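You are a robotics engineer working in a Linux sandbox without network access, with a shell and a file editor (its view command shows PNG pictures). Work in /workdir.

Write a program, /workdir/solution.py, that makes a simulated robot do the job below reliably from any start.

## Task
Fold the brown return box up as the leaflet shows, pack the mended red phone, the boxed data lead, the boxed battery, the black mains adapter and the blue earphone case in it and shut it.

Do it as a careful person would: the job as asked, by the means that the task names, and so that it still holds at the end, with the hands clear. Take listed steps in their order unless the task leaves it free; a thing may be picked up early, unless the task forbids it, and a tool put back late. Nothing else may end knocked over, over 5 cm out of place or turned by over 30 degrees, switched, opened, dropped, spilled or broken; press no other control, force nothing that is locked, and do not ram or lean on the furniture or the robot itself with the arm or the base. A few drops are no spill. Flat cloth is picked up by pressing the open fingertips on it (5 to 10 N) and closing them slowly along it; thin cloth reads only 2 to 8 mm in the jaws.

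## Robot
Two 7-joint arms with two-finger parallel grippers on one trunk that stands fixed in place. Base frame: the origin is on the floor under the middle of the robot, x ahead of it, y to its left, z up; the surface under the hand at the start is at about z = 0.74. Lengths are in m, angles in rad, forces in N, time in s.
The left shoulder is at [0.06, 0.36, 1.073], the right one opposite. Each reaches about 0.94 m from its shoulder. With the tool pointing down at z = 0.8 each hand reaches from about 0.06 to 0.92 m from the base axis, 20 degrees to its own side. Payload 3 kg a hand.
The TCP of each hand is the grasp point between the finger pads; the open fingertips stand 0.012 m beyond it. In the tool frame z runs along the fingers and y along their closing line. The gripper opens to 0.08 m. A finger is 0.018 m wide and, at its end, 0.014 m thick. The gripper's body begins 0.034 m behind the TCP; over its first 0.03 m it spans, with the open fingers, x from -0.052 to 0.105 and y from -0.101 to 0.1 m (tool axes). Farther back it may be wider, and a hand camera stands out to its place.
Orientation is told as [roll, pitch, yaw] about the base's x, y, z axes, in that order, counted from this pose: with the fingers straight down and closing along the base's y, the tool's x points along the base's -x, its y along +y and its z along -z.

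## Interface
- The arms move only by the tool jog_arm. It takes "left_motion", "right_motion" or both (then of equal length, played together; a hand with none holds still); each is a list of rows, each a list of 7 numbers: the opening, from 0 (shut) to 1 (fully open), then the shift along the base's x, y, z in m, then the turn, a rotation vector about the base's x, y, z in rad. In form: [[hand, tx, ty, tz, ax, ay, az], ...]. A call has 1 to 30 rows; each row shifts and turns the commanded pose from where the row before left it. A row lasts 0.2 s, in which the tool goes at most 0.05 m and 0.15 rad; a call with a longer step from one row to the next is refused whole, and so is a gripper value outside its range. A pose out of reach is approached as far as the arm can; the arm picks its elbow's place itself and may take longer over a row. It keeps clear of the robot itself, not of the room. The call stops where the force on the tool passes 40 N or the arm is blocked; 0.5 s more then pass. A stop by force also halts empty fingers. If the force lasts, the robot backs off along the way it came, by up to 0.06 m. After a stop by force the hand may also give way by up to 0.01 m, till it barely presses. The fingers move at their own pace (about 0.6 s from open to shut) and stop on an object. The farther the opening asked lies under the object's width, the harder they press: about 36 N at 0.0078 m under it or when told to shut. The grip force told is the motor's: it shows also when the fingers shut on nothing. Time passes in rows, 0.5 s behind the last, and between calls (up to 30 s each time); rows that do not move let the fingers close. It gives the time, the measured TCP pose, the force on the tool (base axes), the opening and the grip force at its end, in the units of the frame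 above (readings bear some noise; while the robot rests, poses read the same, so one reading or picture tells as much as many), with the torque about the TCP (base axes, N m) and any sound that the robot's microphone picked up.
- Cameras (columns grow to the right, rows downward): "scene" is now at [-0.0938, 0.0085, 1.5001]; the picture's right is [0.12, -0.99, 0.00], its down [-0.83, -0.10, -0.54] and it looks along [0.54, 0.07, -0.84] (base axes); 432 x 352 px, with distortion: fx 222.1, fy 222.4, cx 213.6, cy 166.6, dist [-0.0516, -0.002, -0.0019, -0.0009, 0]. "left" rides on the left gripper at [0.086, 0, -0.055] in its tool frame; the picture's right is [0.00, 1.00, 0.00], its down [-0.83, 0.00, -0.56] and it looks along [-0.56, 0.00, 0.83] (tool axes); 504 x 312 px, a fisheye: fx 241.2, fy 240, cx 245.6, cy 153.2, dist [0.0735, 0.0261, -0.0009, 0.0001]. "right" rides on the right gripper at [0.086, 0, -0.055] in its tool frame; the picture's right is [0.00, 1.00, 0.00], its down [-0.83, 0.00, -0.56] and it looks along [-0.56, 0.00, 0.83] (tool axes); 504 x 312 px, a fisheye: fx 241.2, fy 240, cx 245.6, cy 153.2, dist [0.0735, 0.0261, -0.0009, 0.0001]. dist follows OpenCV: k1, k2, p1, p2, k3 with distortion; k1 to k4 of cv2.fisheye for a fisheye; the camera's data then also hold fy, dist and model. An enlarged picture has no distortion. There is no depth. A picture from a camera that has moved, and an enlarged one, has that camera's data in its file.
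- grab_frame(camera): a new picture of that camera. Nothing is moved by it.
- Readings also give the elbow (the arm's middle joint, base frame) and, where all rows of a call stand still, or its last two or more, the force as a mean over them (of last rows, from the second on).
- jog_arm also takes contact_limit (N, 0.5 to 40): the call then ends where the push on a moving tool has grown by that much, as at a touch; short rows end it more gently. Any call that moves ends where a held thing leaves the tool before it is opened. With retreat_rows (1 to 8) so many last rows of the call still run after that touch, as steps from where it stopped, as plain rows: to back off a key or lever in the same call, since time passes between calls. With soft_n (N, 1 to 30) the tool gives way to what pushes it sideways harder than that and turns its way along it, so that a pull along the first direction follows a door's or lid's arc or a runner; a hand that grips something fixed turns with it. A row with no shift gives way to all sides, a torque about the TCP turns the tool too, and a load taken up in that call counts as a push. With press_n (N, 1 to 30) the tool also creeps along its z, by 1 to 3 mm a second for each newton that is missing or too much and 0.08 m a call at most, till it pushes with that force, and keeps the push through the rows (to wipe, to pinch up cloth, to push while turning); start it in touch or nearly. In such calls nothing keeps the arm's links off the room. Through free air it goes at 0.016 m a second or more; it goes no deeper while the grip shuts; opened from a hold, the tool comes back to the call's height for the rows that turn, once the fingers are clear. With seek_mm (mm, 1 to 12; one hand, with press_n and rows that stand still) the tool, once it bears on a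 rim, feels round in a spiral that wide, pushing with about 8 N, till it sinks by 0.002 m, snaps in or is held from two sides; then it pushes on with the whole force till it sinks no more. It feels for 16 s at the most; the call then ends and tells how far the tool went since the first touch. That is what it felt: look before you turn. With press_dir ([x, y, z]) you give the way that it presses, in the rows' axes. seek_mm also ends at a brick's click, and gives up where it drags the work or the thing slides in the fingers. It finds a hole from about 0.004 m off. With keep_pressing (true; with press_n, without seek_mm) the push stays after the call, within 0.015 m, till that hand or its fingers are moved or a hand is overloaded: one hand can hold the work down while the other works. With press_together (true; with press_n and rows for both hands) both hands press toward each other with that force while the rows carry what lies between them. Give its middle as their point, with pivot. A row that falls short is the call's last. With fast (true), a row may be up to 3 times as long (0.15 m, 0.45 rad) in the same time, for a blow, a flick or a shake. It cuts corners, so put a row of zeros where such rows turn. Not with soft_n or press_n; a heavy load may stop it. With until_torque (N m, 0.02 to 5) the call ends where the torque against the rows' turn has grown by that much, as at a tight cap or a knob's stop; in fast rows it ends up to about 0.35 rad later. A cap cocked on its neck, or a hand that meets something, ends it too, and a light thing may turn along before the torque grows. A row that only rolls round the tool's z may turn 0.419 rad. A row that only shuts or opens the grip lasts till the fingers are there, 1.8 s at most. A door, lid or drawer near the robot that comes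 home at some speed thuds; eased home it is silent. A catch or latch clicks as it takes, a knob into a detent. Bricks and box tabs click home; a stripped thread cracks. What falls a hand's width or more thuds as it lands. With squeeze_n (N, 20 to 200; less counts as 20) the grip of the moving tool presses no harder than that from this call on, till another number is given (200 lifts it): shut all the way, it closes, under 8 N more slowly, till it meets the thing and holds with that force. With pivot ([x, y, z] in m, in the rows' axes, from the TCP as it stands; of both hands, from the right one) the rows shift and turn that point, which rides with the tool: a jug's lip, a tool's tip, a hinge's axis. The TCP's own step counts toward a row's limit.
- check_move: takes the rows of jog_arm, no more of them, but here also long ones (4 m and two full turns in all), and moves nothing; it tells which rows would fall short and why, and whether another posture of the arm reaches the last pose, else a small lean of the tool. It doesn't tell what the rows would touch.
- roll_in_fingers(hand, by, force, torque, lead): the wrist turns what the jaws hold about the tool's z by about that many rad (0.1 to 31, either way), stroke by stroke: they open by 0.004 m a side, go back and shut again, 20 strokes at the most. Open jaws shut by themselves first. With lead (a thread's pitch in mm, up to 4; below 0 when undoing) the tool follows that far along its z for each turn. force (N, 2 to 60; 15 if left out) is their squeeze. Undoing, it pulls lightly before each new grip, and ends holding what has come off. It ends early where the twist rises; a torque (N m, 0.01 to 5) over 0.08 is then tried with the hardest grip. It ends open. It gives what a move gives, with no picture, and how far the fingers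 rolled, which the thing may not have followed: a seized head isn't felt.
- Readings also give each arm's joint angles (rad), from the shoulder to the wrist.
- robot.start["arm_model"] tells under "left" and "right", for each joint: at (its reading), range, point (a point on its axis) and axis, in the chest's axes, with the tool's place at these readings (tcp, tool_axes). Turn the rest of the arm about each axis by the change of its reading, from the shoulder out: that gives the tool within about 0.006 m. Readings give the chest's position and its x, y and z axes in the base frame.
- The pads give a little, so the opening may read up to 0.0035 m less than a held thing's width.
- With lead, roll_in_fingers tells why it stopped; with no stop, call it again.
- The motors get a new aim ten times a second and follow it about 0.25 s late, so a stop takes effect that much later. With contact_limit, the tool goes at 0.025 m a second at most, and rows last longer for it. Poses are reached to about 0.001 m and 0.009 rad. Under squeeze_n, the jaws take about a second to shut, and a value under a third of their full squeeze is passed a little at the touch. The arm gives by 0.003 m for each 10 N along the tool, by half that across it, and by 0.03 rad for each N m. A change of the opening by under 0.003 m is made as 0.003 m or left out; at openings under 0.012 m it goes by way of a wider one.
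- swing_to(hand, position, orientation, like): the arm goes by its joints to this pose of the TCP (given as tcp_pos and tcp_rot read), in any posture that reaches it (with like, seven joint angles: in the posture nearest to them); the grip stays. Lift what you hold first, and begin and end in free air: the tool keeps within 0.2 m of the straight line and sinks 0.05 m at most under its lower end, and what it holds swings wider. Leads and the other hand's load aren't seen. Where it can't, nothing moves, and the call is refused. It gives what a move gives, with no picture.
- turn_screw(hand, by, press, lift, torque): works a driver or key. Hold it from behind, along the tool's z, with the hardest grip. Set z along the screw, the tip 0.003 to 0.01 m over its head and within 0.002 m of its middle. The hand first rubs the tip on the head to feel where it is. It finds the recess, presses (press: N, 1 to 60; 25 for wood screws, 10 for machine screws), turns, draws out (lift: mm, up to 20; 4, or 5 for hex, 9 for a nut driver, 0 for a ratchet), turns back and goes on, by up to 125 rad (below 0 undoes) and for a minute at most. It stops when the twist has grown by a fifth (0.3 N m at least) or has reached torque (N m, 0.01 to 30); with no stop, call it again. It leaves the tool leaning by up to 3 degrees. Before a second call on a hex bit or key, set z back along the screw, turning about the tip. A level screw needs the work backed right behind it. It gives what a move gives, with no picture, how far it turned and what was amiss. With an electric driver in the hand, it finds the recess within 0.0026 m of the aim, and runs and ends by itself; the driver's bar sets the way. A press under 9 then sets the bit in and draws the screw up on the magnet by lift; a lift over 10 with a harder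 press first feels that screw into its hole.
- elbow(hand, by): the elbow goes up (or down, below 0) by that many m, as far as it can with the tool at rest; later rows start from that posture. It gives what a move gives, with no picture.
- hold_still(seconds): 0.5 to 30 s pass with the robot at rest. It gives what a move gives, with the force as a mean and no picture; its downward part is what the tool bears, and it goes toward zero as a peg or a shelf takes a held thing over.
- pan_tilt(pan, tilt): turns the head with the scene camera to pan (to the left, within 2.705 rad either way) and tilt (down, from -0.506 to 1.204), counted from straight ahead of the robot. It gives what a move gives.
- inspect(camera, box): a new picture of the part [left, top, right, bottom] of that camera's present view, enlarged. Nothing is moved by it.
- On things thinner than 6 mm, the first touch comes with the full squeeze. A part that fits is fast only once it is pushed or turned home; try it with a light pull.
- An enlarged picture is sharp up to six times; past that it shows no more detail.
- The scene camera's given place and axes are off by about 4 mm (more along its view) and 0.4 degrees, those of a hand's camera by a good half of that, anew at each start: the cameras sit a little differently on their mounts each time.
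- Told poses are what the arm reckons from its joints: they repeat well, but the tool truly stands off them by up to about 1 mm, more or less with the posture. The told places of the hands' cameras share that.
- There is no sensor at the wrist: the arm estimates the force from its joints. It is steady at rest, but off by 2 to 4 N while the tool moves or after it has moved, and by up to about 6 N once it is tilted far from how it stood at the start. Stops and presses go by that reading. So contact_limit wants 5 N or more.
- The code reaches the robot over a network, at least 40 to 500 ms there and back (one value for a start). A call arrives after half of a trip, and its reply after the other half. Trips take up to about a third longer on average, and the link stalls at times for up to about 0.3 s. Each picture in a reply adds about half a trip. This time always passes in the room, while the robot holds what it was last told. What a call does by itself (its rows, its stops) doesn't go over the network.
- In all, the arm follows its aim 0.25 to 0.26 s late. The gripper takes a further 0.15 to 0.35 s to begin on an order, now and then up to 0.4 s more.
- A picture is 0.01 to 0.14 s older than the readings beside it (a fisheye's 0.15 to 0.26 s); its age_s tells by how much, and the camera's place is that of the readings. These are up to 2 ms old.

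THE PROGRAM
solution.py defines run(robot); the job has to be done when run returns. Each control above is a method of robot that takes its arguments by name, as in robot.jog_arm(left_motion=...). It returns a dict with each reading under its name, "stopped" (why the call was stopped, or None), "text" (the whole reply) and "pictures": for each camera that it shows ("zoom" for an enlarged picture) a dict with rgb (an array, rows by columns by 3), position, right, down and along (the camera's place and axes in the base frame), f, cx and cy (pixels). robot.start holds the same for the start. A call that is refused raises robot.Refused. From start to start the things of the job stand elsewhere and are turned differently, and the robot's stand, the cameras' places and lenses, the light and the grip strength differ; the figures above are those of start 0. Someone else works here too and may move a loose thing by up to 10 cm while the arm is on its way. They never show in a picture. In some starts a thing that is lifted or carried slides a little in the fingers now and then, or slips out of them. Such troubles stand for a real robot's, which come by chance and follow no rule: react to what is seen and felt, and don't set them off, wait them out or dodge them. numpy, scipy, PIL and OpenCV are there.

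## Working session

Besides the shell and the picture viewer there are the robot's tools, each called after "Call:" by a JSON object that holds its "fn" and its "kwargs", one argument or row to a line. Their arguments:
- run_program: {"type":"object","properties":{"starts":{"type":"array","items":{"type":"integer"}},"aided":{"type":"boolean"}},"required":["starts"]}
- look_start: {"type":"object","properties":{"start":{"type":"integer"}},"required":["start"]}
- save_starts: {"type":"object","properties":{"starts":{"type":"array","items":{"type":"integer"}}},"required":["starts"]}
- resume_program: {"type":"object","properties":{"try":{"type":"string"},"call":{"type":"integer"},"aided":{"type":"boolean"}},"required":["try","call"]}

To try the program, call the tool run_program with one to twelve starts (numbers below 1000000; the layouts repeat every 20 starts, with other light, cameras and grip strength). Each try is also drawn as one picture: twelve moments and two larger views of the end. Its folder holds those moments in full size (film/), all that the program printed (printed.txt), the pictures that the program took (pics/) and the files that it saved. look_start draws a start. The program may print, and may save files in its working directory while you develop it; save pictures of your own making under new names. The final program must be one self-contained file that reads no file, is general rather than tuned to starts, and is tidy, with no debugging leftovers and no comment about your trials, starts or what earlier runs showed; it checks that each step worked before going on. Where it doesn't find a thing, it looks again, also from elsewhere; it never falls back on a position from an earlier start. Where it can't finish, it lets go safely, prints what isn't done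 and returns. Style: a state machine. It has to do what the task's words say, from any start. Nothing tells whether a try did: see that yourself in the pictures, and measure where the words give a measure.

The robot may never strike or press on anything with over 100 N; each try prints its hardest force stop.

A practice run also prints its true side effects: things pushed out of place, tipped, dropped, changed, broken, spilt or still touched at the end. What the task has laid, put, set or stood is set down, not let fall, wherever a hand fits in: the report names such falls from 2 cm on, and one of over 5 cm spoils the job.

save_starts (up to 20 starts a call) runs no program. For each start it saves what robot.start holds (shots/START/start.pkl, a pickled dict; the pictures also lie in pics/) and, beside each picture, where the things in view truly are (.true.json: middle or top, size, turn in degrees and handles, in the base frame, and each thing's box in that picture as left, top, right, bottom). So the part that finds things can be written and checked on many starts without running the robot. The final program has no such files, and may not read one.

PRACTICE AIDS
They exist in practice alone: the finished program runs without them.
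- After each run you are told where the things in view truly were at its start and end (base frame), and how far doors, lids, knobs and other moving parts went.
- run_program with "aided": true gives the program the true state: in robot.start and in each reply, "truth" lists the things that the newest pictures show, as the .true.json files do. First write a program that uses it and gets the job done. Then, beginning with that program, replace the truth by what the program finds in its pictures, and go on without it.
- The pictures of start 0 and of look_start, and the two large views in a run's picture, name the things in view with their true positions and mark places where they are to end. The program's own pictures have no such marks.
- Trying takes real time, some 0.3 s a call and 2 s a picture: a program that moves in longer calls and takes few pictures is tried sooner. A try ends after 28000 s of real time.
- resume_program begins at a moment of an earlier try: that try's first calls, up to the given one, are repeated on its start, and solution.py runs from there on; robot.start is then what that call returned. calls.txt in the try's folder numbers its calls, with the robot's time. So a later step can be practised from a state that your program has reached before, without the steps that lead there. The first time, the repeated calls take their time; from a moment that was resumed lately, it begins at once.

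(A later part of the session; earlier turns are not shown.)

```bash
cd /workdir; for r in 016 017 018 019 020 021 022 023 034 035 036 037 038 039; do echo "#### $r"; sed -n '/^def run/,$p' runs/${r}_start0/solution.py; head -2 runs/${r}_start0/calls.txt | cut -c1-150; done
```

```text
#### 016
def run(robot):
    b=Bot(robot); b.frame((0.434,0.16),2.7); M=b.M
    RL=b.ori(180,25); RR=b.ori(-90)
    b.move(left=[(M(40,150,200),RL,0),(M(10,75,50),)],right=[(M(-100,-200,200),RR,0),(M(-190,-20,80),)])
    b.hold('left',10,75,RL,0,z=18)
    b.view(M(0,50,0),90)
    n=(-1,0)
    d=b.lift('right',(-111.5,-20),n,61.5,RR); print('d',d)
    if b.now('left side')<10: return
    b.over('right',(-111.5-d,-70),n,61.5,(160,170))
    b.park('left')
    b.path('right',[(M(-113,0,100),RR,0.5),(M(-113,0,50),)]); b.go('right',op=0,squeeze_n=20); b.wait(1); b.show('grip','right'); b.angles()
    b.go('right',A(0.405-0.1115,0.20,0.79),rz(-2.7)@RR,step=0.01,turn=0.03); b.show('slid','right')
    b.go('right',op=0.5); b.park('right'); b.look(100,90)
    if b.c[0]>0.412: return
    RL=b.ori(90); RR=b.ori(0)
    b.move(left=[(M(150,150,150),RL,0),(M(190,20,60),)],right=[(M(-50,-150,150),RR,0),(M(-50,-75,90),)])
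    b.hold('right',-50,-75,RR,0); b.q()
    n=(1,0)
    d=b.lift('left',(111.5,20),n,61.5,RL); print('d',d); b.q()
    if b.now('right side')<10: return
    b.over('left',(111.5+d,75),n,61.5,(160,170)); b.q()
    b.park('left','right'); b.look(100,90)
1 4.6 s jog_arm
2 5.4 s jog_arm
#### 017
def run(robot):
    b=Bot(robot); b.look(100,90); M=b.M
    for y in (0.36,0.28):
      for R in (b.ori(90),b.ori(90,0,15),b.ori(90,0,-15)):
        rows=[b.rowto('left',A(0.42,y,0.785),R)]+[[0,-0.01,0,0,0,0,0]]*29
        t=robot.check_move(left_motion=rows)['text']; m=re.search(r'row (\d+)',t); print(y,R[:,2].round(2),0.43-0.01*int(m.group(1)) if m else None,t[t.find('('):][:90])
    RL=b.ori(90); RR=b.ori(-90)
    b.move(left=[(M(60,200,200),RL,0),(M(60,200,60),)],right=[(M(0,-120,200),RR,0)])
    b.hold('left',60,200,RL,0)
    b.view(M(0,0,0),70)
    b.ear('right',1,-1,RR)
    b.ear('right',-1,-1,RR,0)
    b.park('left','right'); b.look(0,50)
1 4.6 s jog_arm
2 5.4 s jog_arm
#### 018
def run(robot):
    b=Bot(robot); b.look(100,90); M=b.M
    for y in (0.36,0.28):
      for R in (b.ori(90),b.ori(90,0,15),b.ori(90,0,-15)):
        rows=[b.rowto('left',A(0.42,y,0.785),R)]+[[0,-0.01,0,0,0,0,0]]*29
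        t=robot.check_move(left_motion=rows)['text']; m=re.search(r'row (\d+)',t); print(y,R[:,2].round(2),0.43-0.01*int(m.group(1)) if m else None,t[t.find('('):][:90])
    RL=b.ori(90); RR=b.ori(-90)
    b.move(left=[(M(60,200,200),RL,0),(M(60,200,60),)],right=[(M(0,-120,200),RR,0)])
    b.hold('left',60,200,RL,0)
    b.view(M(0,0,0),70)
    b.ear('right',1,-1,RR)
    b.ear('right',-1,-1,RR,0)
    b.park('left','right'); b.look(0,50)
1 4.6 s jog_arm
2 5.4 s jog_arm
#### 019
def run(robot):
    b=Bot(robot); b.frame((0.434,0.16),2.7); M=b.M
    RL=b.ori(180,25); RR=b.ori(-90)
    b.move(left=[(M(40,150,200),RL,0),(M(10,75,50),)],right=[(M(-100,-200,200),RR,0),(M(-190,-20,80),)])
    b.hold('left',10,75,RL,0,z=17.2)
    b.view(M(0,50,0),90)
    n=(-1,0)
    d=b.lift('right',(-111.5,-20),n,61.5,RR); print('d',d)
    if b.now('left side')<10: return
    b.over('right',(-111.5-d,-70),n,61.5,(156,))
    b.park('left')
    b.path('right',[(M(-113,0,100),RR,0.5),(M(-113,0,50),)]); b.go('right',op=0,squeeze_n=20); b.wait(1); b.show('grip','right'); b.angles()
    b.go('right',A(0.415-0.1115,0.19,0.79),rz(-2.7)@RR,step=0.01,turn=0.03); b.show('slid','right')
    b.go('right',op=0.5); b.park('right'); b.look(100,90)
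    if b.c[0]>0.42: return
    RL=b.ori(90); RR=b.ori(0)
    b.move(left=[(M(150,150,150),RL,0),(M(190,20,60),)],right=[(M(-50,-150,150),RR,0),(M(-50,-75,90),)])
    b.hold('right',-50,-75,RR,0)
    n=(1,0)
    d=b.lift('left',(111.5,20),n,61.5,RL); print('d',d)
    if b.now('right side')<10: return
    b.over('left',(111.5+d,75),n,61.5,(156,))
    b.park('left','right'); b.look(100,90)
    RL=b.ori(180,15); RR=b.ori(-90)
    b.move(left=[(M(-10,120,150),RL,0),(M(-10,120,90),)],right=[(M(0,-150,150),RR,0)])
    b.hold('left',-10,120,RL,0,z=16.5)
    b.view(M(0,0,0),70)
    b.ear('right',1,-1,RR)
    b.ear('right',-1,-1,RR,0.05)
    b.park('left','right'); b.look(0,50)
1 4.6 s jog_arm
2 5.6 s jog_arm
#### 020
def run(robot):
    b=Bot(robot); b.look(100,90); M=b.M
    RL=b.ori(180,15); RR=b.ori(-90)
    b.move(left=[(M(-5,80,150),RL,0),(M(-5,80,90),)],right=[(M(0,-150,150),RR,0)])
    b.hold('left',-5,80,RL,0,z=16.5)
    b.view(M(0,0,0),70)
    b.ear('right',1,-1,RR)
    b.ear('right',-1,-1,RR,0.2)
    b.park('left','right'); b.look(0,50)
1 4.6 s jog_arm
2 5.6 s jog_arm
#### 021
def run(robot):
    b=Bot(robot); b.look(100,90); M=b.M
    RL=b.ori(90); RR=b.ori(0,15)
    b.move(right=[(M(10,-120,150),RR,0),(M(10,-120,90),)],left=[(M(0,170,150),RL,0)])
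    b.hold('right',10,-120,RR,0,z=16.5)
    b.view(M(0,0,0),70)
    b.ear('left',1,1,RL,0.11)
    b.ear('left',-1,1,RL,0.11)
    b.park('left','right'); b.look(0,70)
    RL=b.ori(0); RR=b.ori(0)
    b.move(right=[(M(62,-230,150),RR,0),(M(62,-243,70),)],left=[(M(-15,60,150),RL,0),(M(-15,60,90),)])
    b.hold('left',-15,60,RL,0)
    b.view(M(0,-50,0),70); b.q()
    d=b.lift('right',(62,-91.5),(0,-1),131.5,RR,top=35); print(d)
    b.view(M(0,-50,0),50)
1 4.6 s jog_arm
2 5.6 s jog_arm
#### 022
def run(robot):
    b=Bot(robot); b.look(100,90); M=b.M
    RL=b.ori(90); RR=b.ori(0,15)
    b.move(right=[(M(10,-120,150),RR,0),(M(10,-120,90),)],left=[(M(0,170,150),RL,0)])
    b.hold('right',10,-120,RR,0,z=16.5)
    b.view(M(0,0,0),70)
    b.ear('left',1,1,RL)
    b.ear('left',-1,1,RL)
    b.up('right',150)
    RL=b.ori(180,15); RR=b.ori(-90)
    b.move(left=[(M(-10,130,150),RL,0),(M(-10,120,90),)],right=[(M(0,-150,150),RR,0)])
    b.hold('left',-10,120,RL,0,z=16.5)
    b.view(M(0,0,0),70)
    b.ear('right',1,-1,RR)
    b.ear('right',-1,-1,RR)
    b.park('left','right'); b.look(0,50)
1 4.6 s jog_arm
2 5.6 s jog_arm
#### 023
def run(robot):
    b=Bot(robot); b.look(100,90); M=b.M
    def backear(su):
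        RL=b.ori(90); RR=b.ori(0,15)
        b.move(right=[(M(10,-120,150),RR,0),(M(10,-120,90),)],left=[(M(0,170,150),RL,0)])
        b.hold('right',10,-120,RR,0,z=16.5)
        b.view(M(0,0,0),70)
        b.ear('left',su,1,RL); b.up('right',150)
    def frontear(su):
        RL=b.ori(180,15); RR=b.ori(-90)
        b.move(left=[(M(-10,130,150),RL,0),(M(-10,120,90),)],right=[(M(0,-150,150),RR,0)])
        b.hold('left',-10,120,RL,0,z=16.5)
        b.view(M(0,0,0),70)
        b.ear('right',su,-1,RR); b.up('left',150)
    backear(1); frontear(1); b.park('left'); b.shift(0.51,0.17)
    backear(-1); frontear(-1)
    b.park('left','right'); b.look(0,50)
1 4.6 s jog_arm
2 5.6 s jog_arm
#### 034
def run(robot):
    b=Bot(robot); b.frame((0.513,0.171),0.35); M=b.M; u=62
    RL=b.ori(179,0,12)
    b.move(left=[(M(-10,78,150),RL,0),(M(-10,78,40),)])
    b.pinch('right',u)
    b.park('right','left'); b.view(M(0,-50,0),40)
1 4.6 s jog_arm
2 5.6 s jog_arm
#### 035
def run(robot):
    b=Bot(robot); b.look(100,90); M=b.M
    b.shift2(0.4225,-0.005)
    RL=b.ori(90); RR=b.ori(0,20)
    b.move(left=[(M(150,350,150),RL,0),(M(180,290,60),)],right=[(M(-70,0,170),b.ori(-90),0),(M(-70,200,150),RR,0),(M(-70,200,90),)])
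    b.hold('right',-70,200,RR,0,z=16.9)
    n=(1,0)
    d=b.lift('left',(105,285),n,56,RL); print('d',d)
    b.over('left',(105+d,290),n,56,(160,170,176,182),rr=43)
    b.park('left','right'); b.look(100,90)
    b.shift2(0.515,-0.005)
    RL=b.ori(180,25); RR=b.ori(-90)
    b.move(left=[(M(40,330,200),RL,0),(M(20,310,50),)],right=[(M(-150,100,200),RR,0),(M(-180,235,80),)])
    b.hold('left',20,310,RL,0,z=17.2)
    n=(-1,0)
    d=b.lift('right',(-105,235),n,56,RR); print('d',d)
    b.over('right',(-105-d,230),n,56,(160,170,176,182),rr=43)
    b.park('left','right'); b.look(100,90)
1 4.6 s jog_arm
2 5.6 s jog_arm
#### 036
def run(robot):
    b=Bot(robot); b.look(100,90); M=b.M
    RL=b.ori(90); RR=b.ori(0,20)
    b.move(left=[(M(150,350,150),RL,0),(M(180,280,60),)],right=[(M(-70,0,170),b.ori(-90),0),(M(-70,200,150),RR,0),(M(-70,200,90),)])
    b.hold('right',-70,200,RR,0,z=16.9)
    n=(1,0)
    d=b.lift('left',(105,275),n,56,RL); print('d',d)
    b.over('left',(105+d,285),n,56,(160,168),rr=43)
    b.park('left','right'); b.look(100,90)
    b.shift2(0.515,-0.005)
    RL=b.ori(180,25); RR=b.ori(-90)
    b.move(left=[(M(40,330,200),RL,0),(M(20,310,50),)],right=[(M(-150,100,200),RR,0),(M(-180,235,80),)])
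    b.hold('left',20,310,RL,0,z=17.2)
    n=(-1,0)
    d=b.lift('right',(-105,235),n,56,RR); print('d',d)
    b.over('right',(-105-d,230),n,56,(160,168),rr=43)
    b.park('left','right'); b.look(100,90)
1 4.6 s jog_arm
2 5.6 s jog_arm
#### 037
def run(robot):
    b=Bot(robot); b.look(100,90); M=b.M
    for k in ('back wall','lid','lid flap','left lid wing'): print(k,{a:b.T[k].get(a) for a in ('pivot','size','centre')})
    RL=b.ori(180); RR=b.ori(-90,-12)
    b.move(left=[(M(35,400,200),RL,0),(M(35,402,60),)],right=[(M(0,100,170),RR,0.5),(M(0,176,150),),(M(0,176,50),)])
    b.hold('right',0,176,RR,0.5,z=16.4)
    n=(0,1)
    d=b.lift('left',(35,325),n,57,RL); print('d',d)
    b.over('left',(35,325+d),n,57,(110,118),rr=43)
    RR=b.ori(-90,-25)
    b.path('right',[(M(0,176,130),),(M(0,-115,130),RR,1),(M(0,-115,49),)])
    b.go('right',M(0,-108,49),step=0.004); b.show('back')
    b.view(M(0,100,50),90)
    T=lambda v,z:(M(35,v+12.5,z+12.2),)
    b.path('left',[T(375,90),T(365,36)],step=0.02)
    for w in ([(340,38),(328,45)],[(323,71),(305,107)],[(278,141),(244,170)],[(205,192),(165,204)],[(125,208),(90,203)],[(70,196)]):
        b.path('left',[T(*x) for x in w],step=0.012); b.show(f'c{w[-1]}'); b.angles()
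    b.view(M(0,100,100),90)
    b.path('left',[T(125,215),T(180,225),T(260,235),T(400,220)],step=0.02); b.angles()
    b.view(M(0,100,50),90)
1 4.6 s jog_arm
2 5.6 s jog_arm
#### 038
def run(robot):
    b=Bot(robot); b.look(100,90); M=b.M
    print(list(b.T))
    RL=b.ori(180); RR=b.ori(-90,-12)
    b.move(left=[(M(35,400,200),RL,0),(M(35,402,60),)],right=[(M(0,100,170),RR,0.5),(M(0,176,150),),(M(0,176,50),)])
    b.hold('right',0,176,RR,0.5,z=16.4)
    n=(0,1)
    d=b.lift('left',(35,325),n,57,RL); print('d',d)
    b.over('left',(35,325+d),n,57,(110,118),rr=43)
    RR=b.ori(-90,-25)
    b.path('right',[(M(0,176,130),),(M(0,-115,130),RR,1),(M(0,-115,49),)])
    b.go('right',M(0,-108,49),step=0.004); b.show('back')
    b.view(M(0,100,50),90)
    T=lambda v,z:(M(35,v+12.5,z+12.2),)
    b.path('left',[T(375,90),T(365,36)],step=0.02)
    for w in ([(340,38),(328,45)],[(323,71),(305,107)],[(278,141),(244,170)],[(205,192),(165,204)],[(125,208),(90,203)],[(70,196)]):
        b.path('left',[T(*x) for x in w],step=0.012); b.show(f'c{w[-1]}'); b.angles()
    b.view(M(0,100,100),90)
    b.path('left',[T(125,215),T(180,225),T(260,235),T(400,220)],step=0.02); b.angles()
    b.view(M(0,100,50),90)
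1 4.6 s jog_arm
2 5.6 s jog_arm
#### 039
def run(robot):
    b=Bot(robot); b.look(100,90); M=b.M
    b.frame((0.515,-0.005),0)
    RR=b.ori(180,-25)
    b.path('right',[(M(0,176,130),),(M(-40,-88,130),RR,0.5),(M(-50,-88,80),),(M(-40,-88,54),)],step=0.025)
    b.go('right',op=0,squeeze_n=40); b.wait(0.6); b.show('grip')
    T=lambda be,tl,tf,r=40,op=None:(M(20,*b.lidpt(be,tl,tf,r)),b.ori(180,0,90-be-tl-tf),op)
    b.path('left',[T(0,0,70,100,0.5),T(0,0,70)],step=0.02)
    b.go('left',op=0,squeeze_n=40); b.wait(0.6); b.show('grip'); b.lidang()
    for w in ([(4,4,69),(10,9,66)],[(22,16,58),(35,21,48)],[(50,25,36),(65,26,25)],[(78,25,16)],[(88,23,10)]):
        b.path('left',[T(*x) for x in w],step=0.012); b.show(f'c{w[-1]}'); b.lidang()
    b.view(M(0,60,130),90)
    b.path('left',[T(*x) for x in ((78,23,16),(65,20,25),(55,16,33),(45,12,40))],step=0.012); b.show('back'); b.lidang()
    b.go('left',op=1); b.wait(0.5); b.lidang()
    b.path('left',[T(45,12,40,120)]); b.lidang()
    b.view(M(0,100,50),90)
1 4.6 s jog_arm
2 5.6 s jog_arm
```

```bash
cd /workdir; for r in 031 032 033 044 045 048 049; do echo "#### $r"; sed -n '/^def run/,$p' runs/${r}_start0/solution.py;  done
```

```text
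#### 031
def run(robot):
    b=Bot(robot); b.look(0,90); M=b.M
    RL=b.ori(179,0,12); RR=b.ori(181,10); u=62
    b.move(right=[(M(62,-230,150),RR,0),(M(62,-243,70),)],left=[(M(-10,78,150),RL,0),(M(-10,78,90),)])
    b.hold('left',-10,78,RL,0,z=17.3)
    d=b.lift('right',(u,-91.5),(0,-1),131.5,RR,top=41,N=6)
    d=b.lift('right',(u,-91.5),(0,-1),131.5,RR,top=18,N=5,release=False,a0=6)
    b.rollover('right',u)
    b.P('left',[(-10,78,30),(-10,100,80)]); b.angles()
    b.go('left',M(0,100,80),b.ori(90))
    b.view(M(0,0,30),50)
    b.upright('left',-1)
    b.upright('left',1); b.park('left')
    b.view(M(0,-50,30),40)
    b.pinch('right',u)
    b.park('right'); b.view(M(0,-50,0),40)
#### 032
def run(robot):
    b=Bot(robot); b.frame((0.512,0.170),0.35); M=b.M; u=62
    b.pinch('right',u)
    b.park('right'); b.view(M(0,-50,0),40)
#### 033
def run(robot):
    b=Bot(robot); b.frame((0.513,0.171),0.35); M=b.M; u=62
    RL=b.ori(179,0,12)
    b.move(left=[(M(-10,78,150),RL,0),(M(-10,78,90),)])
    b.hold('left',-10,78,RL,0,z=17.3)
    b.pinch('right',u)
    b.park('right','left'); b.view(M(0,-50,0),40)
#### 044
def run(robot):
    b=Bot(robot); b.look(-60,90); M=b.M
    b.frame((0.515,-0.006),0)
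    for name,w,h,u,v in (('boxed battery',46,16,6,40),('black mains adapter',36,20,-64,38),('blue earphone case',48,18,70,33)):
        t=b.T[name]; c=b.B(t['centre'])*1000; d=14; R=b.ori(-90); z=c[2]+h/2-d+12.2
        b.path('right',[(M(c[0],c[1],120),R,(w+16)/80),(M(c[0],c[1],z+20),)]); b.go('right',M(c[0],c[1],z-1),step=0.006)
        f0=b.force('right'); b.go('right',op=0,squeeze_n=20); b.wait(0.6); b.show('grip','right')
        def rel():
            b.view(b.pos('right'),25); print('   rel',((b.T[name]['centre']-b.pos('right'))*1000).round(1),b.T[name]['tilt'],b.r['right_grasp_force'],b.r['right_width'])
        b.path('right',[(M(c[0],c[1],z+10),)],step=0.005); rel()
        b.path('right',[(M(c[0],c[1],100),)],step=0.03); rel()
        b.path('right',[(M(u,v,100),b.ori(180))],step=0.03); rel()
        b.path('right',[(M(u,v,45),)],step=0.03); b.go('right',M(u,v,31.5),step=0.005); b.show('down','right')
        b.go('right',op=(b.r['right_width']*1000+8)/80); b.wait(0.5); b.go('right',M(u,v,110),step=0.02)
    b.go('right',M(0,-200,200),b.ori(-90)); b.look(0,50)
    for k,t in b.T.items():
        if 'now' not in t and 'centre' in t: print(k,(b.B(t['centre'])*1000).round(),t.get('yaw'),t.get('tilt'))
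#### 045
def run(robot):
    b=Bot(robot); b.look(100,90); M=b.M
    b.frame((0.515,-0.007),0)
    RR=b.ori(-90,-25)
    E=lambda v,z,u=-35:(M(u,v-13.4,z+7.3),RR)
    b.path('right',[(M(-35,-125,130),RR,1),E(-102,42)]); b.path('right',[E(-94.5,42)],step=0.004)
    T=lambda v,z:(M(-35,v+101,z-35.3),b.ori(180),1)
    b.path('left',[T(340,290)]); b.swing('left',*T(340,150)[:2],[-1.0,0.5,0.7,2.55,-1.0,0.4,0.6])
    b.path('left',[T(320,51)]); b.q()
    for w in ([(296,51),(283,66),(265,88),(240,112),(205,132)],[(150,118)],[(120,108),(108,106)],[(93,106)],[(80,104),(70,101)],[(61,94)]):
        b.path('left',[T(*x) for x in w],step=0.012); b.show(f'c{w[-1]}'); b.lidang()
    b.q(); b.view(M(0,0,100),60)
    b.path('right',[E(-130,50),(*E(-165,120,0),0),E(-135,165,0)])
    for w in ([(55,89)],[(50,83)]):
        b.path('left',[T(*x) for x in w],step=0.008); b.show('down','left'); b.lidang()
    b.view(M(0,0,100),60); b.snap('right')
#### 048
def run(robot):
    b=Bot(robot); M=b.M; b.op['right']=0
    b.frame((0.515,-0.007),0)
    RR=b.ori(-90,-25)
    E=lambda v,z,u=0:(M(u,v-13.4,z+7.3),RR)
    def T(v,z):
        fl=14+12.4*min(1,(64-(z-47.5))/40)
        return (M(-35,v+101,z-35.3),b.ori(180),min(1,2*(v+101-fl-96)/80))
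    b.go('left',op=T(50,80)[2]); b.show('narrow','left'); b.view(M(0,30,90),20)
    b.path('left',[T(50,80)],step=0.008); b.show('down','left'); b.view(M(0,30,90),20)
    b.path('right',[E(-125,175),E(-92,170)])
    for w in ([(-92,150),(-92,135),(-90,122),(-85,110),(-78,101)],[(-74,96),(-74,86),(-78,74)]):
        b.path('right',[E(*x) for x in w],step=0.006); b.show(f'p{w[-1]}'); b.view(M(0,-30,90),20)
    for t in ((49,76),(48,73),(48,70)):
        b.move(left=[T(*t)],step=0.004); b.show(f'l{t}'); b.view(M(0,0,90),15)
    b.snap('left'); b.view(M(0,-30,90),40)
#### 049
def run(robot):
    b=Bot(robot); M=b.M; b.op['right']=0
    b.frame((0.515,-0.007),0)
    RR=b.ori(-90,-25)
    E=lambda v,z,u=0:(M(u,v-13.4,z+7.3),RR)
    b.path('right',[E(-92,78),E(-95,112)],step=0.008);  b.view(M(0,-30,70),20)
    b.path('right',[E(-52,112)],step=0.02)
    for z in (90,80,75,72,69):
        b.path('right',[E(-52,z)],step=0.004); b.show(f'z{z}'); b.view(M(0,-20,70),15)
    b.path('left',[(M(-35,175,45),),(M(-35,190,140),)],step=0.01); b.show('left off'); b.view(M(0,0,70),20)
    b.path('right',[E(-52,100),E(-120,160)],step=0.01); b.view(M(0,0,70),20)
    b.wait(20);  b.view(M(0,0,70),20); b.view(M(0,0,70),45); b.snap('right')
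```

```bash
cd /workdir; ls v pics | head -50; cat runs/034_start0/printed.txt | tail -30 | cut -c1-200; cat runs/031_start0/printed.txt | cut -c1-160 | head -60
```

```text
pics:

v:
arm.py
blank.png
c2.py
chain.py
leaf.png
m.png
o.png
ortho.png
s0.png
scenes0.png
scenes1.png
  TEXT ['stopped in row 3 (right hand): the held thing left the tool; the commanded pose is now the measured one']
0 22 t=333.1  r [ 63.3 -84.6 35. ] e[ 1.3 -1.1 0.8] F[-1.3 -1.2 2.7] w0.0205
      rfe=89.7 iw=76.2 fw=89.4 wt=88.0 lbe=84.9 rbe=85.7 rs=89.1 ls=89.1 (0.513, 0.169, 1.0, 0)
hold t=337.4  l [-10.4 78.9 15.6] e[0.4 1. 5.6] F[-3.2 -1.4 12.4] w0.0
roll3 t=338.4  l [-10.5 78.8 15.4] e[0.3 0.9 5.4] F[-3.5 -0.7 12.2] w0.0 r [ 63.2 -87.1 34.8] e[ 1.2 -2.2 0.1] F[ 0.1 -4.2 1. ] w0.016
      iw=92.3 wt=77.4 (0.513, 0.169, 1.0, 0)
roll6 t=340.1  l [-10.5 78.9 15.4] e[0.3 1. 5.4] F[-2.9 -0.6 12.7] w0.0 r [ 63.3 -89.1 34.8] e[ 1.3 -2.3 -0.2] F[ 1. -3.7 0. ] w0.012
      iw=104.8 wt=70.5 rs=88.3 ls=88.3
roll9 t=341.2  l [-10.5 78.9 15.4] e[0.3 1. 5.4] F[-3.5 -1. 12.9] w0.0 r [ 63.1 -90. 35. ] e[ 1.1 -0.5 0. ] F[ 2. 2. -0.5] w0.011
      iw=110.3 wt=69.8
  TEXT ['heard: click, click']
back t=343.1  r [ 63.2 -89.9 34.4] e[ 1.2 -1.9 0.2] F[ 0.8 -2.6 0.6] w0.0095
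      iw=100.2 wt=80.1
      
      iw=99.3
       (0.513, 0.169, 1.0, 0)
      lbe=86.2 (0.512, 0.17, 0.0, 0)
frame [0.512 0.17  0.74 ] 0.35
hold t=258.1  l [-9.6 77.7 15.3] e[ 1.2 -0.5 9. ] F[-1.8 -0.2 22.1] w0.0
edge 2 f=6.2 t=264.5  r [ 62. -235.1 14.2] e[-0. -2.6 1.2] F[-0.2 -7.1 -0.1] w0.0
  push [5.9 5.9 5.8 3.8 2.3] -1.4718585200311338
      iw=11.5 rbe=86.5 wt=12.4 rfe=87.6 fw=29.7 ls=75.4 rs=74.7 (0.512, 0.17, 0.0, 0)
      iw=-0.9 wt=-1.2 fw=6.5 (0.513, 0.17, 0.0, 0)
edge 1 f=4.8 t=279.0  r [ 62.8 -234.5 13.3] e[ 0.8 -1.1 0.3] F[-1.2 -5.2 -0.8] w0.0
  push [4.5 5.9 6.9 6.5 4.6] -0.2831851694335228
      iw=3.7 wt=3.8 fw=13.8
a(28, 74, 0) t=289.6  r [ 63.6 -148.9 99.8] e[1.6 0.3 0.9] F[-0. -5.3 -0.1] w0.0
      iw=13.6 wt=58.7 fw=29.7 (0.513, 0.171, 1.0, 0)
a(70, 66, 42) t=291.8  r [ 63.6 -106.8 113.8] e[1.6 0.2 0.7] F[-0.6 -1.9 0.7] w0.042
      iw=8.0 wt=54.5 fw=72.4
a(88, 62, 46) t=294.0  r [ 63.4 -80.6 106.8] e[1.4 0.7 0.7] F[-2.9 -1.6 1.6] w0.0457
      rfe=103.3 wt=50.6 fw=90.3 rs=75.4 ls=76.2
a(89, 82, 46) t=295.9  r [ 63.7 -69.9 91.6] e[1.7 2.3 4.7] F[-3.1 -0.6 7.4] w0.046
      rfe=114.8 iw=14.6 wt=56.5 fw=93.9 rs=78.8 ls=79.4
      wt=57.7
      rfe=115.8 wt=59.8 rs=79.6 ls=80.2
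up82 t=303.2  l [ 2.3 88.7 43.5] e[ 0.4 -1.3 1.6] F[-0.5 0.5 0.7] w0.0 r [ 63.7 -70.1 89.7] e[1.7 2.1 2.8] F[-2.9 0.7 4.8] w0.046
      iw=13.4 wt=61.2 fw=93.1 lbe=85.5 ls=80.9
up88 t=304.2  l [ 8.7 89. 40.4] e[ 0.2 -1. 2.1] F[-1.7 0.1 3.7] w0.0 r [ 63.8 -71.5 89.2] e[1.8 0.7 2.3] F[-3.1 -2.5 4.5] w0.0457
      rfe=114.2 wt=63.3 fw=91.7 ls=85.5
up92 t=305.2  l [13. 89.2 38.2] e[ 0.3 -0.8 2.7] F[-1. -1.5 6.5] w0.0 r [ 63.9 -72. 88.9] e[1.9 0.2 2. ] F[-2.8 -3.3 4.1] w0.0455
      wt=64.3 fw=91.0 ls=89.5
      wt=65.1 rs=80.4
up82 t=309.6  l [-1.9 89.3 43.1] e[ 0.1 -0.7 1.2] F[ 0.5 -1. 0.8] w0.0 r [ 64.2 -71.5 88.4] e[2.2 0.7 1.5] F[-1.9 -2. 3.1] w0.0457
      iw=12.2 wt=66.3
up88 t=310.7  l [-8.4 89.4 40.5] e[ 0.2 -0.6 2.2] F[ 0.9 -0.3 2.2] w0.0 r [ 64. -71.7 87.7] e[2. 0.5 0.8] F[-0.5 -1.6 1.8] w0.0457
      rfe=103.4 wt=68.0 rs=84.2
up92 t=311.8  l [-11.7 89.1 38. ] e[ 1.1 -0.9 2.5] F[0.1 0.4 5.4] w0.0 r [ 63.9 -71.8 87.7] e[1.9 0.4 0.8] F[ 0.3 -2.1 1.6] w0.0457
      rfe=96.0 iw=11.2 rbe=85.8 rs=87.7 ls=86.1
      wt=68.7
      rfe=94.5 iw=9.2 wt=70.4 rs=87.0 lfe=96.6
46 60 t=320.5  r [ 63.9 -70.5 74.2] e[1.9 1.5 2. ] F[-0.6 0.2 4.1] w0.046
      wt=82.9 iw=12.7 fw=90.3 rs=88.3 ls=88.4
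46 54 t=322.7  r [ 63.9 -70.7 69.1] e[1.9 1.3 2.9] F[-2.7 -1.9 5.5] w0.0457
      wt=84.5 iw=18.6 ls=89.2
42 47 t=325.4  r [ 64.1 -71.8 61.2] e[2.1 2.2 2. ] F[-1.1 -0.2 4.3] w0.0418
      rfe=92.6 wt=96.1 rs=90.2 lfe=92.6 ls=90.2
34 38 t=328.1  r [ 64.1 -75.5 52.9] e[2.1 2.5 2.7] F[-1.8 1. 5.6] w0.0345
      rfe=91.7 wt=98.0 iw=34.5 lfe=91.6
24 30 t=330.5  r [ 63.8 -81.1 45.6] e[1.8 1.9 3.4] F[-2.6 0.3 5.5] w0.0245
      rfe=90.6 iw=54.4 lfe=90.5 (0.513, 0.169, 1.0, 0)
16 26 t=332.7  r [ 63.9 -83.1 43.2] e[1.9 3.9 5. ] F[-1.8 1.9 8.8] w0.02
      rfe=89.6 iw=63.8 fw=89.6 wt=96.7 lfe=89.6 (0.513, 0.17, 1.0, 0)
0 26 t=334.7  r [ 64. -84.2 43.3] e[2. 4.8 5.1] F[-0.4 5.2 8.1] w0.0198
      iw=65.1 (0.513, 0.169, 1.0, 0)
      
      fw=88.6 iw=53.4 wt=92.3 rs=89.4 ls=89.4
      wt=57.3 (0.514, 0.161, 0.0, 0)
```

View /workdir/runs/049_start0/film.png

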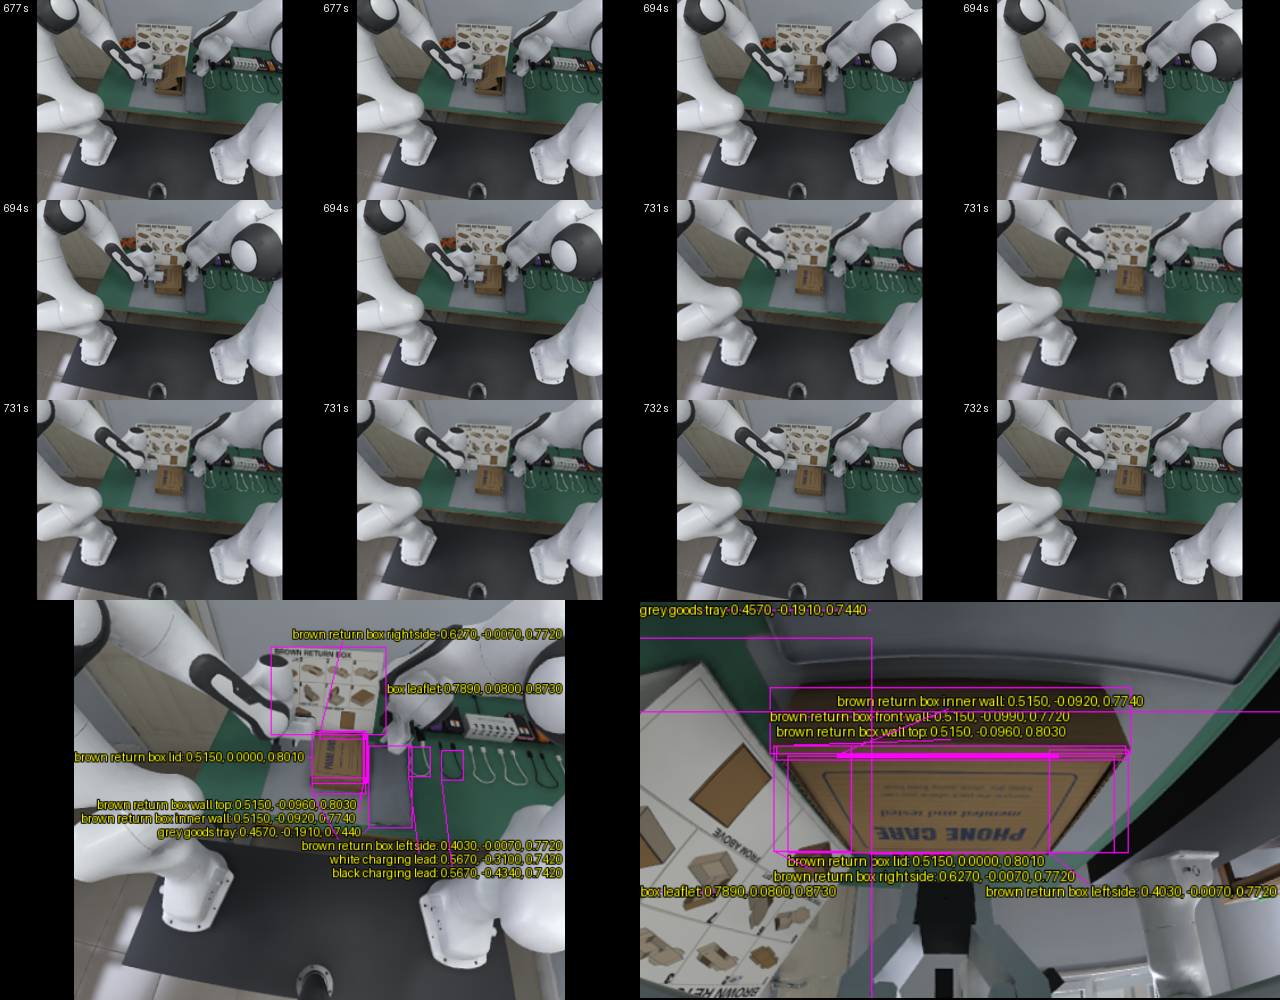

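View /workdir/v/leaf.png

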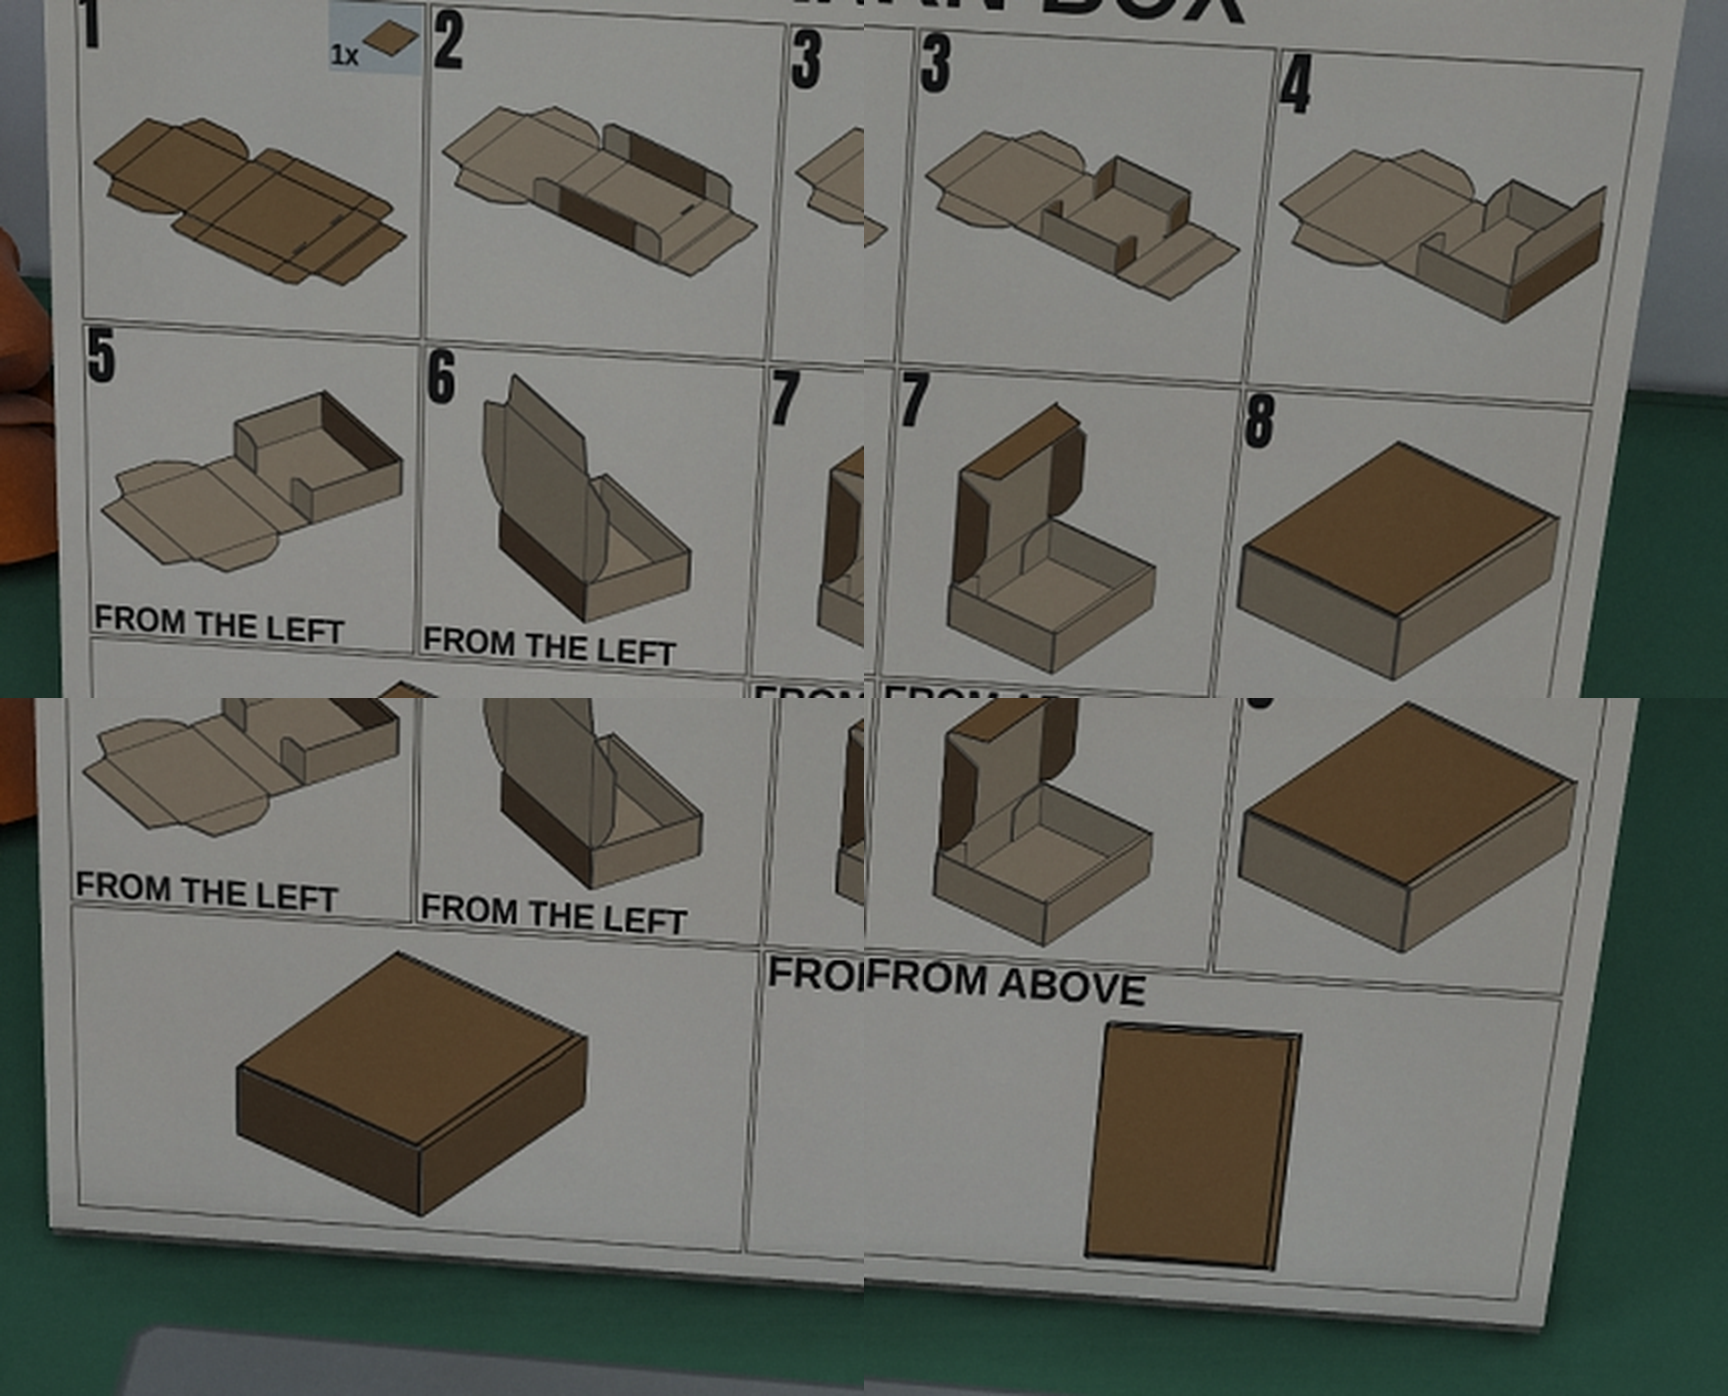

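```bash
cd /workdir; for r in 042 043; do echo "#### $r"; sed -n '/^def run/,$p' runs/${r}_start0/solution.py | cut -c1-220; cat runs/${r}_start0/printed.txt | cut -c1-170 | grep -v '^ *$' | head -40; done; cat runs/044_start0/printed.txt | cut -c1-170 | grep -v '^ *$'
```

```text
#### 042
def run(robot):
    b=Bot(robot); b.look(100,90); M=b.M; b.op['right']=0
    b.frame((0.515,-0.006),0)
    b.go('right',op=0.5); b.up('right',140)
    RR=b.ori(-90,-25)
    E=lambda v,z,u=-35:(M(u,v-13.4,z+7.3),RR)
    b.path('right',[(M(-35,-125,130),RR,1),E(-102,42)]); b.path('right',[E(-94.5,42)],step=0.004)
    T=lambda v,z:(M(-35,v+101,z-35.3),b.ori(180),1)
    b.path('left',[T(340,290)]); b.swing('left',*T(340,150)[:2],[-1.0,0.5,0.7,2.55,-1.0,0.4,0.6])
    b.path('left',[T(320,51)]); b.q()
    for w in ([(296,51),(283,66),(265,88)],[(240,112),(205,132)],[(175,104),(150,82)],[(120,95)],[(99,103)],[(77,103)],[(62,103)],[(50,100)]):
        b.path('left',[T(*x) for x in w],step=0.012); b.show(f'c{w[-1]}','left'); b.lidang()
    b.q(); b.view(M(0,0,100),60)
    b.path('right',[E(-130,50),(*E(-165,120,0),0),E(-130,165,0)])
    b.path('left',[T(46,85)],step=0.008); b.show('down','left'); b.lidang()
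    b.view(M(0,0,100),60)
      iw=100.9 fw=89.8 lfe=89.6 wt=79.4 ls=88.7 rfe=89.6 rs=88.7 lbe=86.1 (0.515, -0.006, 0.0, 0)
frame [ 0.515 -0.006  0.74 ] 0.0
   q [[-1.356, 0.218, 1.103, 2.625, -0.452, 0.459, 0.152], [-0.733, 0.86, 0.925, 2.419, -1.075, 0.246, -0.525]]
   q [[-0.859, 0.515, 0.546, 2.512, -0.979, 0.316, 0.59], [-0.733, 0.86, 0.925, 2.419, -1.077, 0.246, -0.525]]
c(265, 88) t=554.2  l [-34.6 366.3 52.6] e[ 0.4 0.3 -0.1] F[-0.7 0.9 -0.3] w0.0798
      iw=99.8 lf=40.2 l=9.4 (0.515, -0.007, 0.0, 0)
c(205, 132) t=556.5  l [-34.3 306. 97. ] e[0.7 0. 0.3] F[-1. 1. 0.8] w0.0798
      l=13.5 (0.515, -0.007, 0.0, 0)
c(150, 82) t=558.7  l [-34.7 251.4 46.1] e[ 0.3 0.4 -0.6] F[ 0.2 0.9 -0.4] w0.0798
      l=15.3 bw=60.0 (0.515, -0.008, 0.0, 0)
c(120, 95) t=560.4  l [-34. 220.9 59.7] e[ 1. -0.1 -0. ] F[ 0.2 -0.4 0. ] w0.0798
      bw=69.5 l=16.1 (0.515, -0.007, 0.0, 2)
c(99, 103) t=561.6  l [-34.4 199.5 67.3] e[ 0.6 -0.5 -0.4] F[-1.1 0.7 -0.4] w0.0798
      bw=76.7 lbe=88.6 (0.515, -0.006, 0.0, 3)
c(77, 103) t=562.9  l [-33.8 177.3 67.2] e[ 1.2 -0.7 -0.5] F[0.2 1.1 0.1] w0.0798
      bw=89.4 lbe=89.6
c(62, 103) t=564.2  l [-34.4 164.5 67.2] e[ 0.6 1.5 -0.5] F[0.5 5.5 1.4] w0.0798
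      bw=90.4 (0.515, -0.006, 0.0, 5)
c(50, 100) t=565.5  l [-34.4 152.2 65. ] e[0.6 1.2 0.3] F[-0.1 6. 3.1] w0.0798
      lfe=90.7 rfe=90.7 (0.515, -0.007, 0.0, 5)
   q [[-0.436, 0.494, 0.794, 2.428, -0.791, 0.483, 1.03], [-0.735, 0.86, 0.923, 2.419, -1.075, 0.248, -0.529]]
down t=568.9  l [-34. 147.1 50.3] e[1. 0.1 0.6] F[1.2 2.3 4.6] w0.0798
      rbe=90.0 l=36.1 lfe=89.6 (0.515, -0.029, 0.0, 0)
#### 043
def run(robot):
    b=Bot(robot); b.look(-60,90); M=b.M; b.op['right']=0
    b.frame((0.515,-0.006),0)
    b.go('right',op=0.5); b.up('right',140)
    b.path('left',[(M(0,440,290),b.ori(180),1)])
    for name,w,h,u,v in (('mended red phone',43,16,-42,-32),('boxed data lead',42,17,56,-32),('boxed battery',46,16,6,40),('black mains adapter',36,20,-64,38),('blue earphone case',48,18,70,33)):
        t=b.T[name]; c=b.B(t['centre'])*1000; d=11; R=b.ori(-90); z=c[2]+h/2-d+12.2
        b.path('right',[(M(c[0],c[1],120),R,(w+16)/80),(M(c[0],c[1],z+20),)]); b.go('right',M(c[0],c[1],z),step=0.006)
        f0=b.force('right'); b.go('right',op=0,squeeze_n=20); b.wait(0.6); b.show('grip','right')
        b.path('right',[(M(c[0],c[1],z+10),)],step=0.005)
        b.path('right',[(M(c[0],c[1],100),),(M(u,v,100),b.ori(180)),(M(u,v,45),)],step=0.03); b.go('right',M(u,v,31.5),step=0.005); b.show('down','right')
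        b.go('right',op=(b.r['right_width']*1000+8)/80); b.wait(0.5); b.go('right',M(u,v,110),step=0.02)
    b.go('right',M(0,-200,200),b.ori(-90)); b.look(0,50)
    for k,t in b.T.items():
        if 'now' not in t and 'centre' in t: print(k,(b.B(t['centre'])*1000).round(),t.get('yaw'),t.get('tilt'))
      iw=100.9 fw=89.8 lfe=89.6 wt=79.4 ls=88.7 rfe=89.6 rs=88.7 lbe=86.1 (0.515, -0.006, 0.0, 0)
frame [ 0.515 -0.006  0.74 ] 0.0
grip t=548.7  r [-185.9 -186.2 21.5] e[ 0.1 -0.2 0.3] F[-1.4 -0.8 -0.1] w0.0425
down t=556.4  r [-42.6 -32.4 32.6] e[-0.6 -0.4 1.1] F[-1.4 -1. -2. ] w0.0425
grip t=568.6  r [-111.8 -169.6 23.2] e[-0.8 -1.6 1.5] F[-2.3 -1. -0.6] w0.0405
down t=575.3  r [ 55. -32.8 32.6] e[-1. -0.8 1.1] F[-1.4 -1.2 -1.3] w0.0405
grip t=587.2  r [ -38.4 -206.9 22.6] e[-1.4 -0.9 1.4] F[-2.5 -0.6 -0.8] w0.0455
  TEXT ['stopped in row 10 (right hand): the held thing left the tool; the commanded pose is now the measured one']
down t=598.9  r [ 6.2 40.9 30.9] e[ 0.2 0.9 -0.6] F[-2.2 -0.6 -1. ] w0.0
grip t=609.2  r [ 34.5 -160.8 24.5] e[ 0.5 1.2 -0.7] F[-1. 0.3 -0.9] w0.0355
down t=616.0  r [-62.9 38.8 30.4] e[ 1.1 0.8 -1.1] F[-1. -0.6 -2. ] w0.0355
grip t=628.6  r [ 85.5 -223.6 22.9] e[ 1.5 0.4 -0.3] F[-1.3 -1.3 -1.3] w0.047
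down t=635.4  r [71.5 33.7 31.2] e[ 1.5 0.7 -0.3] F[-1.8 -1. 0. ] w0.047
      iw=99.8 lf=40.2 (0.515, -0.006, 0.0, 0)
frame [ 0.515 -0.006  0.74 ] -0.19
brown return box [0. 0. 1.] 0.0 0
mended red phone [-42. -32.  11.] -180.0 0
boxed data lead [ 56. -32.  11.] -180.0 0
boxed battery [ -28. -133.   16.] -107.0 6
black mains adapter [-64.  39.  13.] -180.0 0
blue earphone case [71. 34. 12.] 180.0 0
grey goods tray [ -53. -186.    4.] -90.0 0
white charging lead [  53. -304.    2.] None None
small flat plug [ 152. -277.    4.] -90.0 90
wide plug [ 153. -329.    4.] -90.0 90
round pin plug [ 156. -401.    4.] -90.0 90
      wt=79.4 rfe=89.6 rs=88.7 iw=99.8 fw=89.6 rbe=86.6 lfe=89.6 ls=88.7 bw=22.9 (0.515, -0.007, 0.0, 0)
frame [ 0.515 -0.007  0.74 ] -0.0
grip t=588.0  r [ -37.2 -205.7 16.3] e[-0.2 0.3 -0.9] F[-0.4 -0.1 -1.8] w0.0455
      lf=40.2
   rel [ -0.1  -0.3 -13.3] 0 17.5 0.0455
   rel [  0.3  -0.2 -13.6] 0 17.0 0.0455
      lbe=86.1
   rel [  0.4  -0.1 -12.4] 0 17.2 0.0455
down t=596.9  r [ 6. 39.9 29.5] e[-0. -0.1 -2. ] F[-1.4 -0.5 -2. ] w0.0455
grip t=609.3  r [ 34.5 -161.5 20.4] e[ 0.5 0.5 -0.8] F[-1.4 -0.3 -1.5] w0.0355
   rel [ 0.4 -0.2 -6.6] 0 17.7 0.0355
   rel [ 0.2 -0.9 -6.6] 0 18.0 0.0355
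      llw=87.9
   rel [-0.6 -0.2 -6. ] 1 18.4 0.0355
down t=618.1  r [-62.7 38.5 30.8] e[ 1.3 0.5 -0.7] F[-1.3 0.5 -1.4] w0.0355
grip t=634.1  r [ 85.6 -224. 19.2] e[1.6 0. 0. ] F[-1.3 -0.1 -1.4] w0.0503
   rel [-1.9  0.5 -6.5] 1 21.5 0.0503
   rel [  0.1   0.  -11.1] 5 19.9 0.047
      rlw=86.8
   rel [  0.1   0.9 -10.9] 5 19.4 0.047
down t=643.3  r [71. 33. 31.5] e[ 1. -0. 0.] F[-2.5 -0.4 -2. ] w0.047
frame [ 0.515 -0.007  0.74 ] -0.19
brown return box [0. 0. 1.] 0.0 0
mended red phone [-42. -32.  11.] -180.0 0
boxed data lead [ 56. -32.  11.] -180.0 0
boxed battery [ 6. 41. 11.] 180.0 0
black mains adapter [-63.  40.  13.] 180.0 0
blue earphone case [71. 35. 12.] -180.0 0
grey goods tray [ -55. -184.    4.] -90.0 0
white charging lead [  53. -303.    2.] None None
small flat plug [ 152. -276.    4.] -90.0 90
wide plug [ 153. -328.    4.] -90.0 90
round pin plug [ 156. -400.    4.] -90.0 90
```

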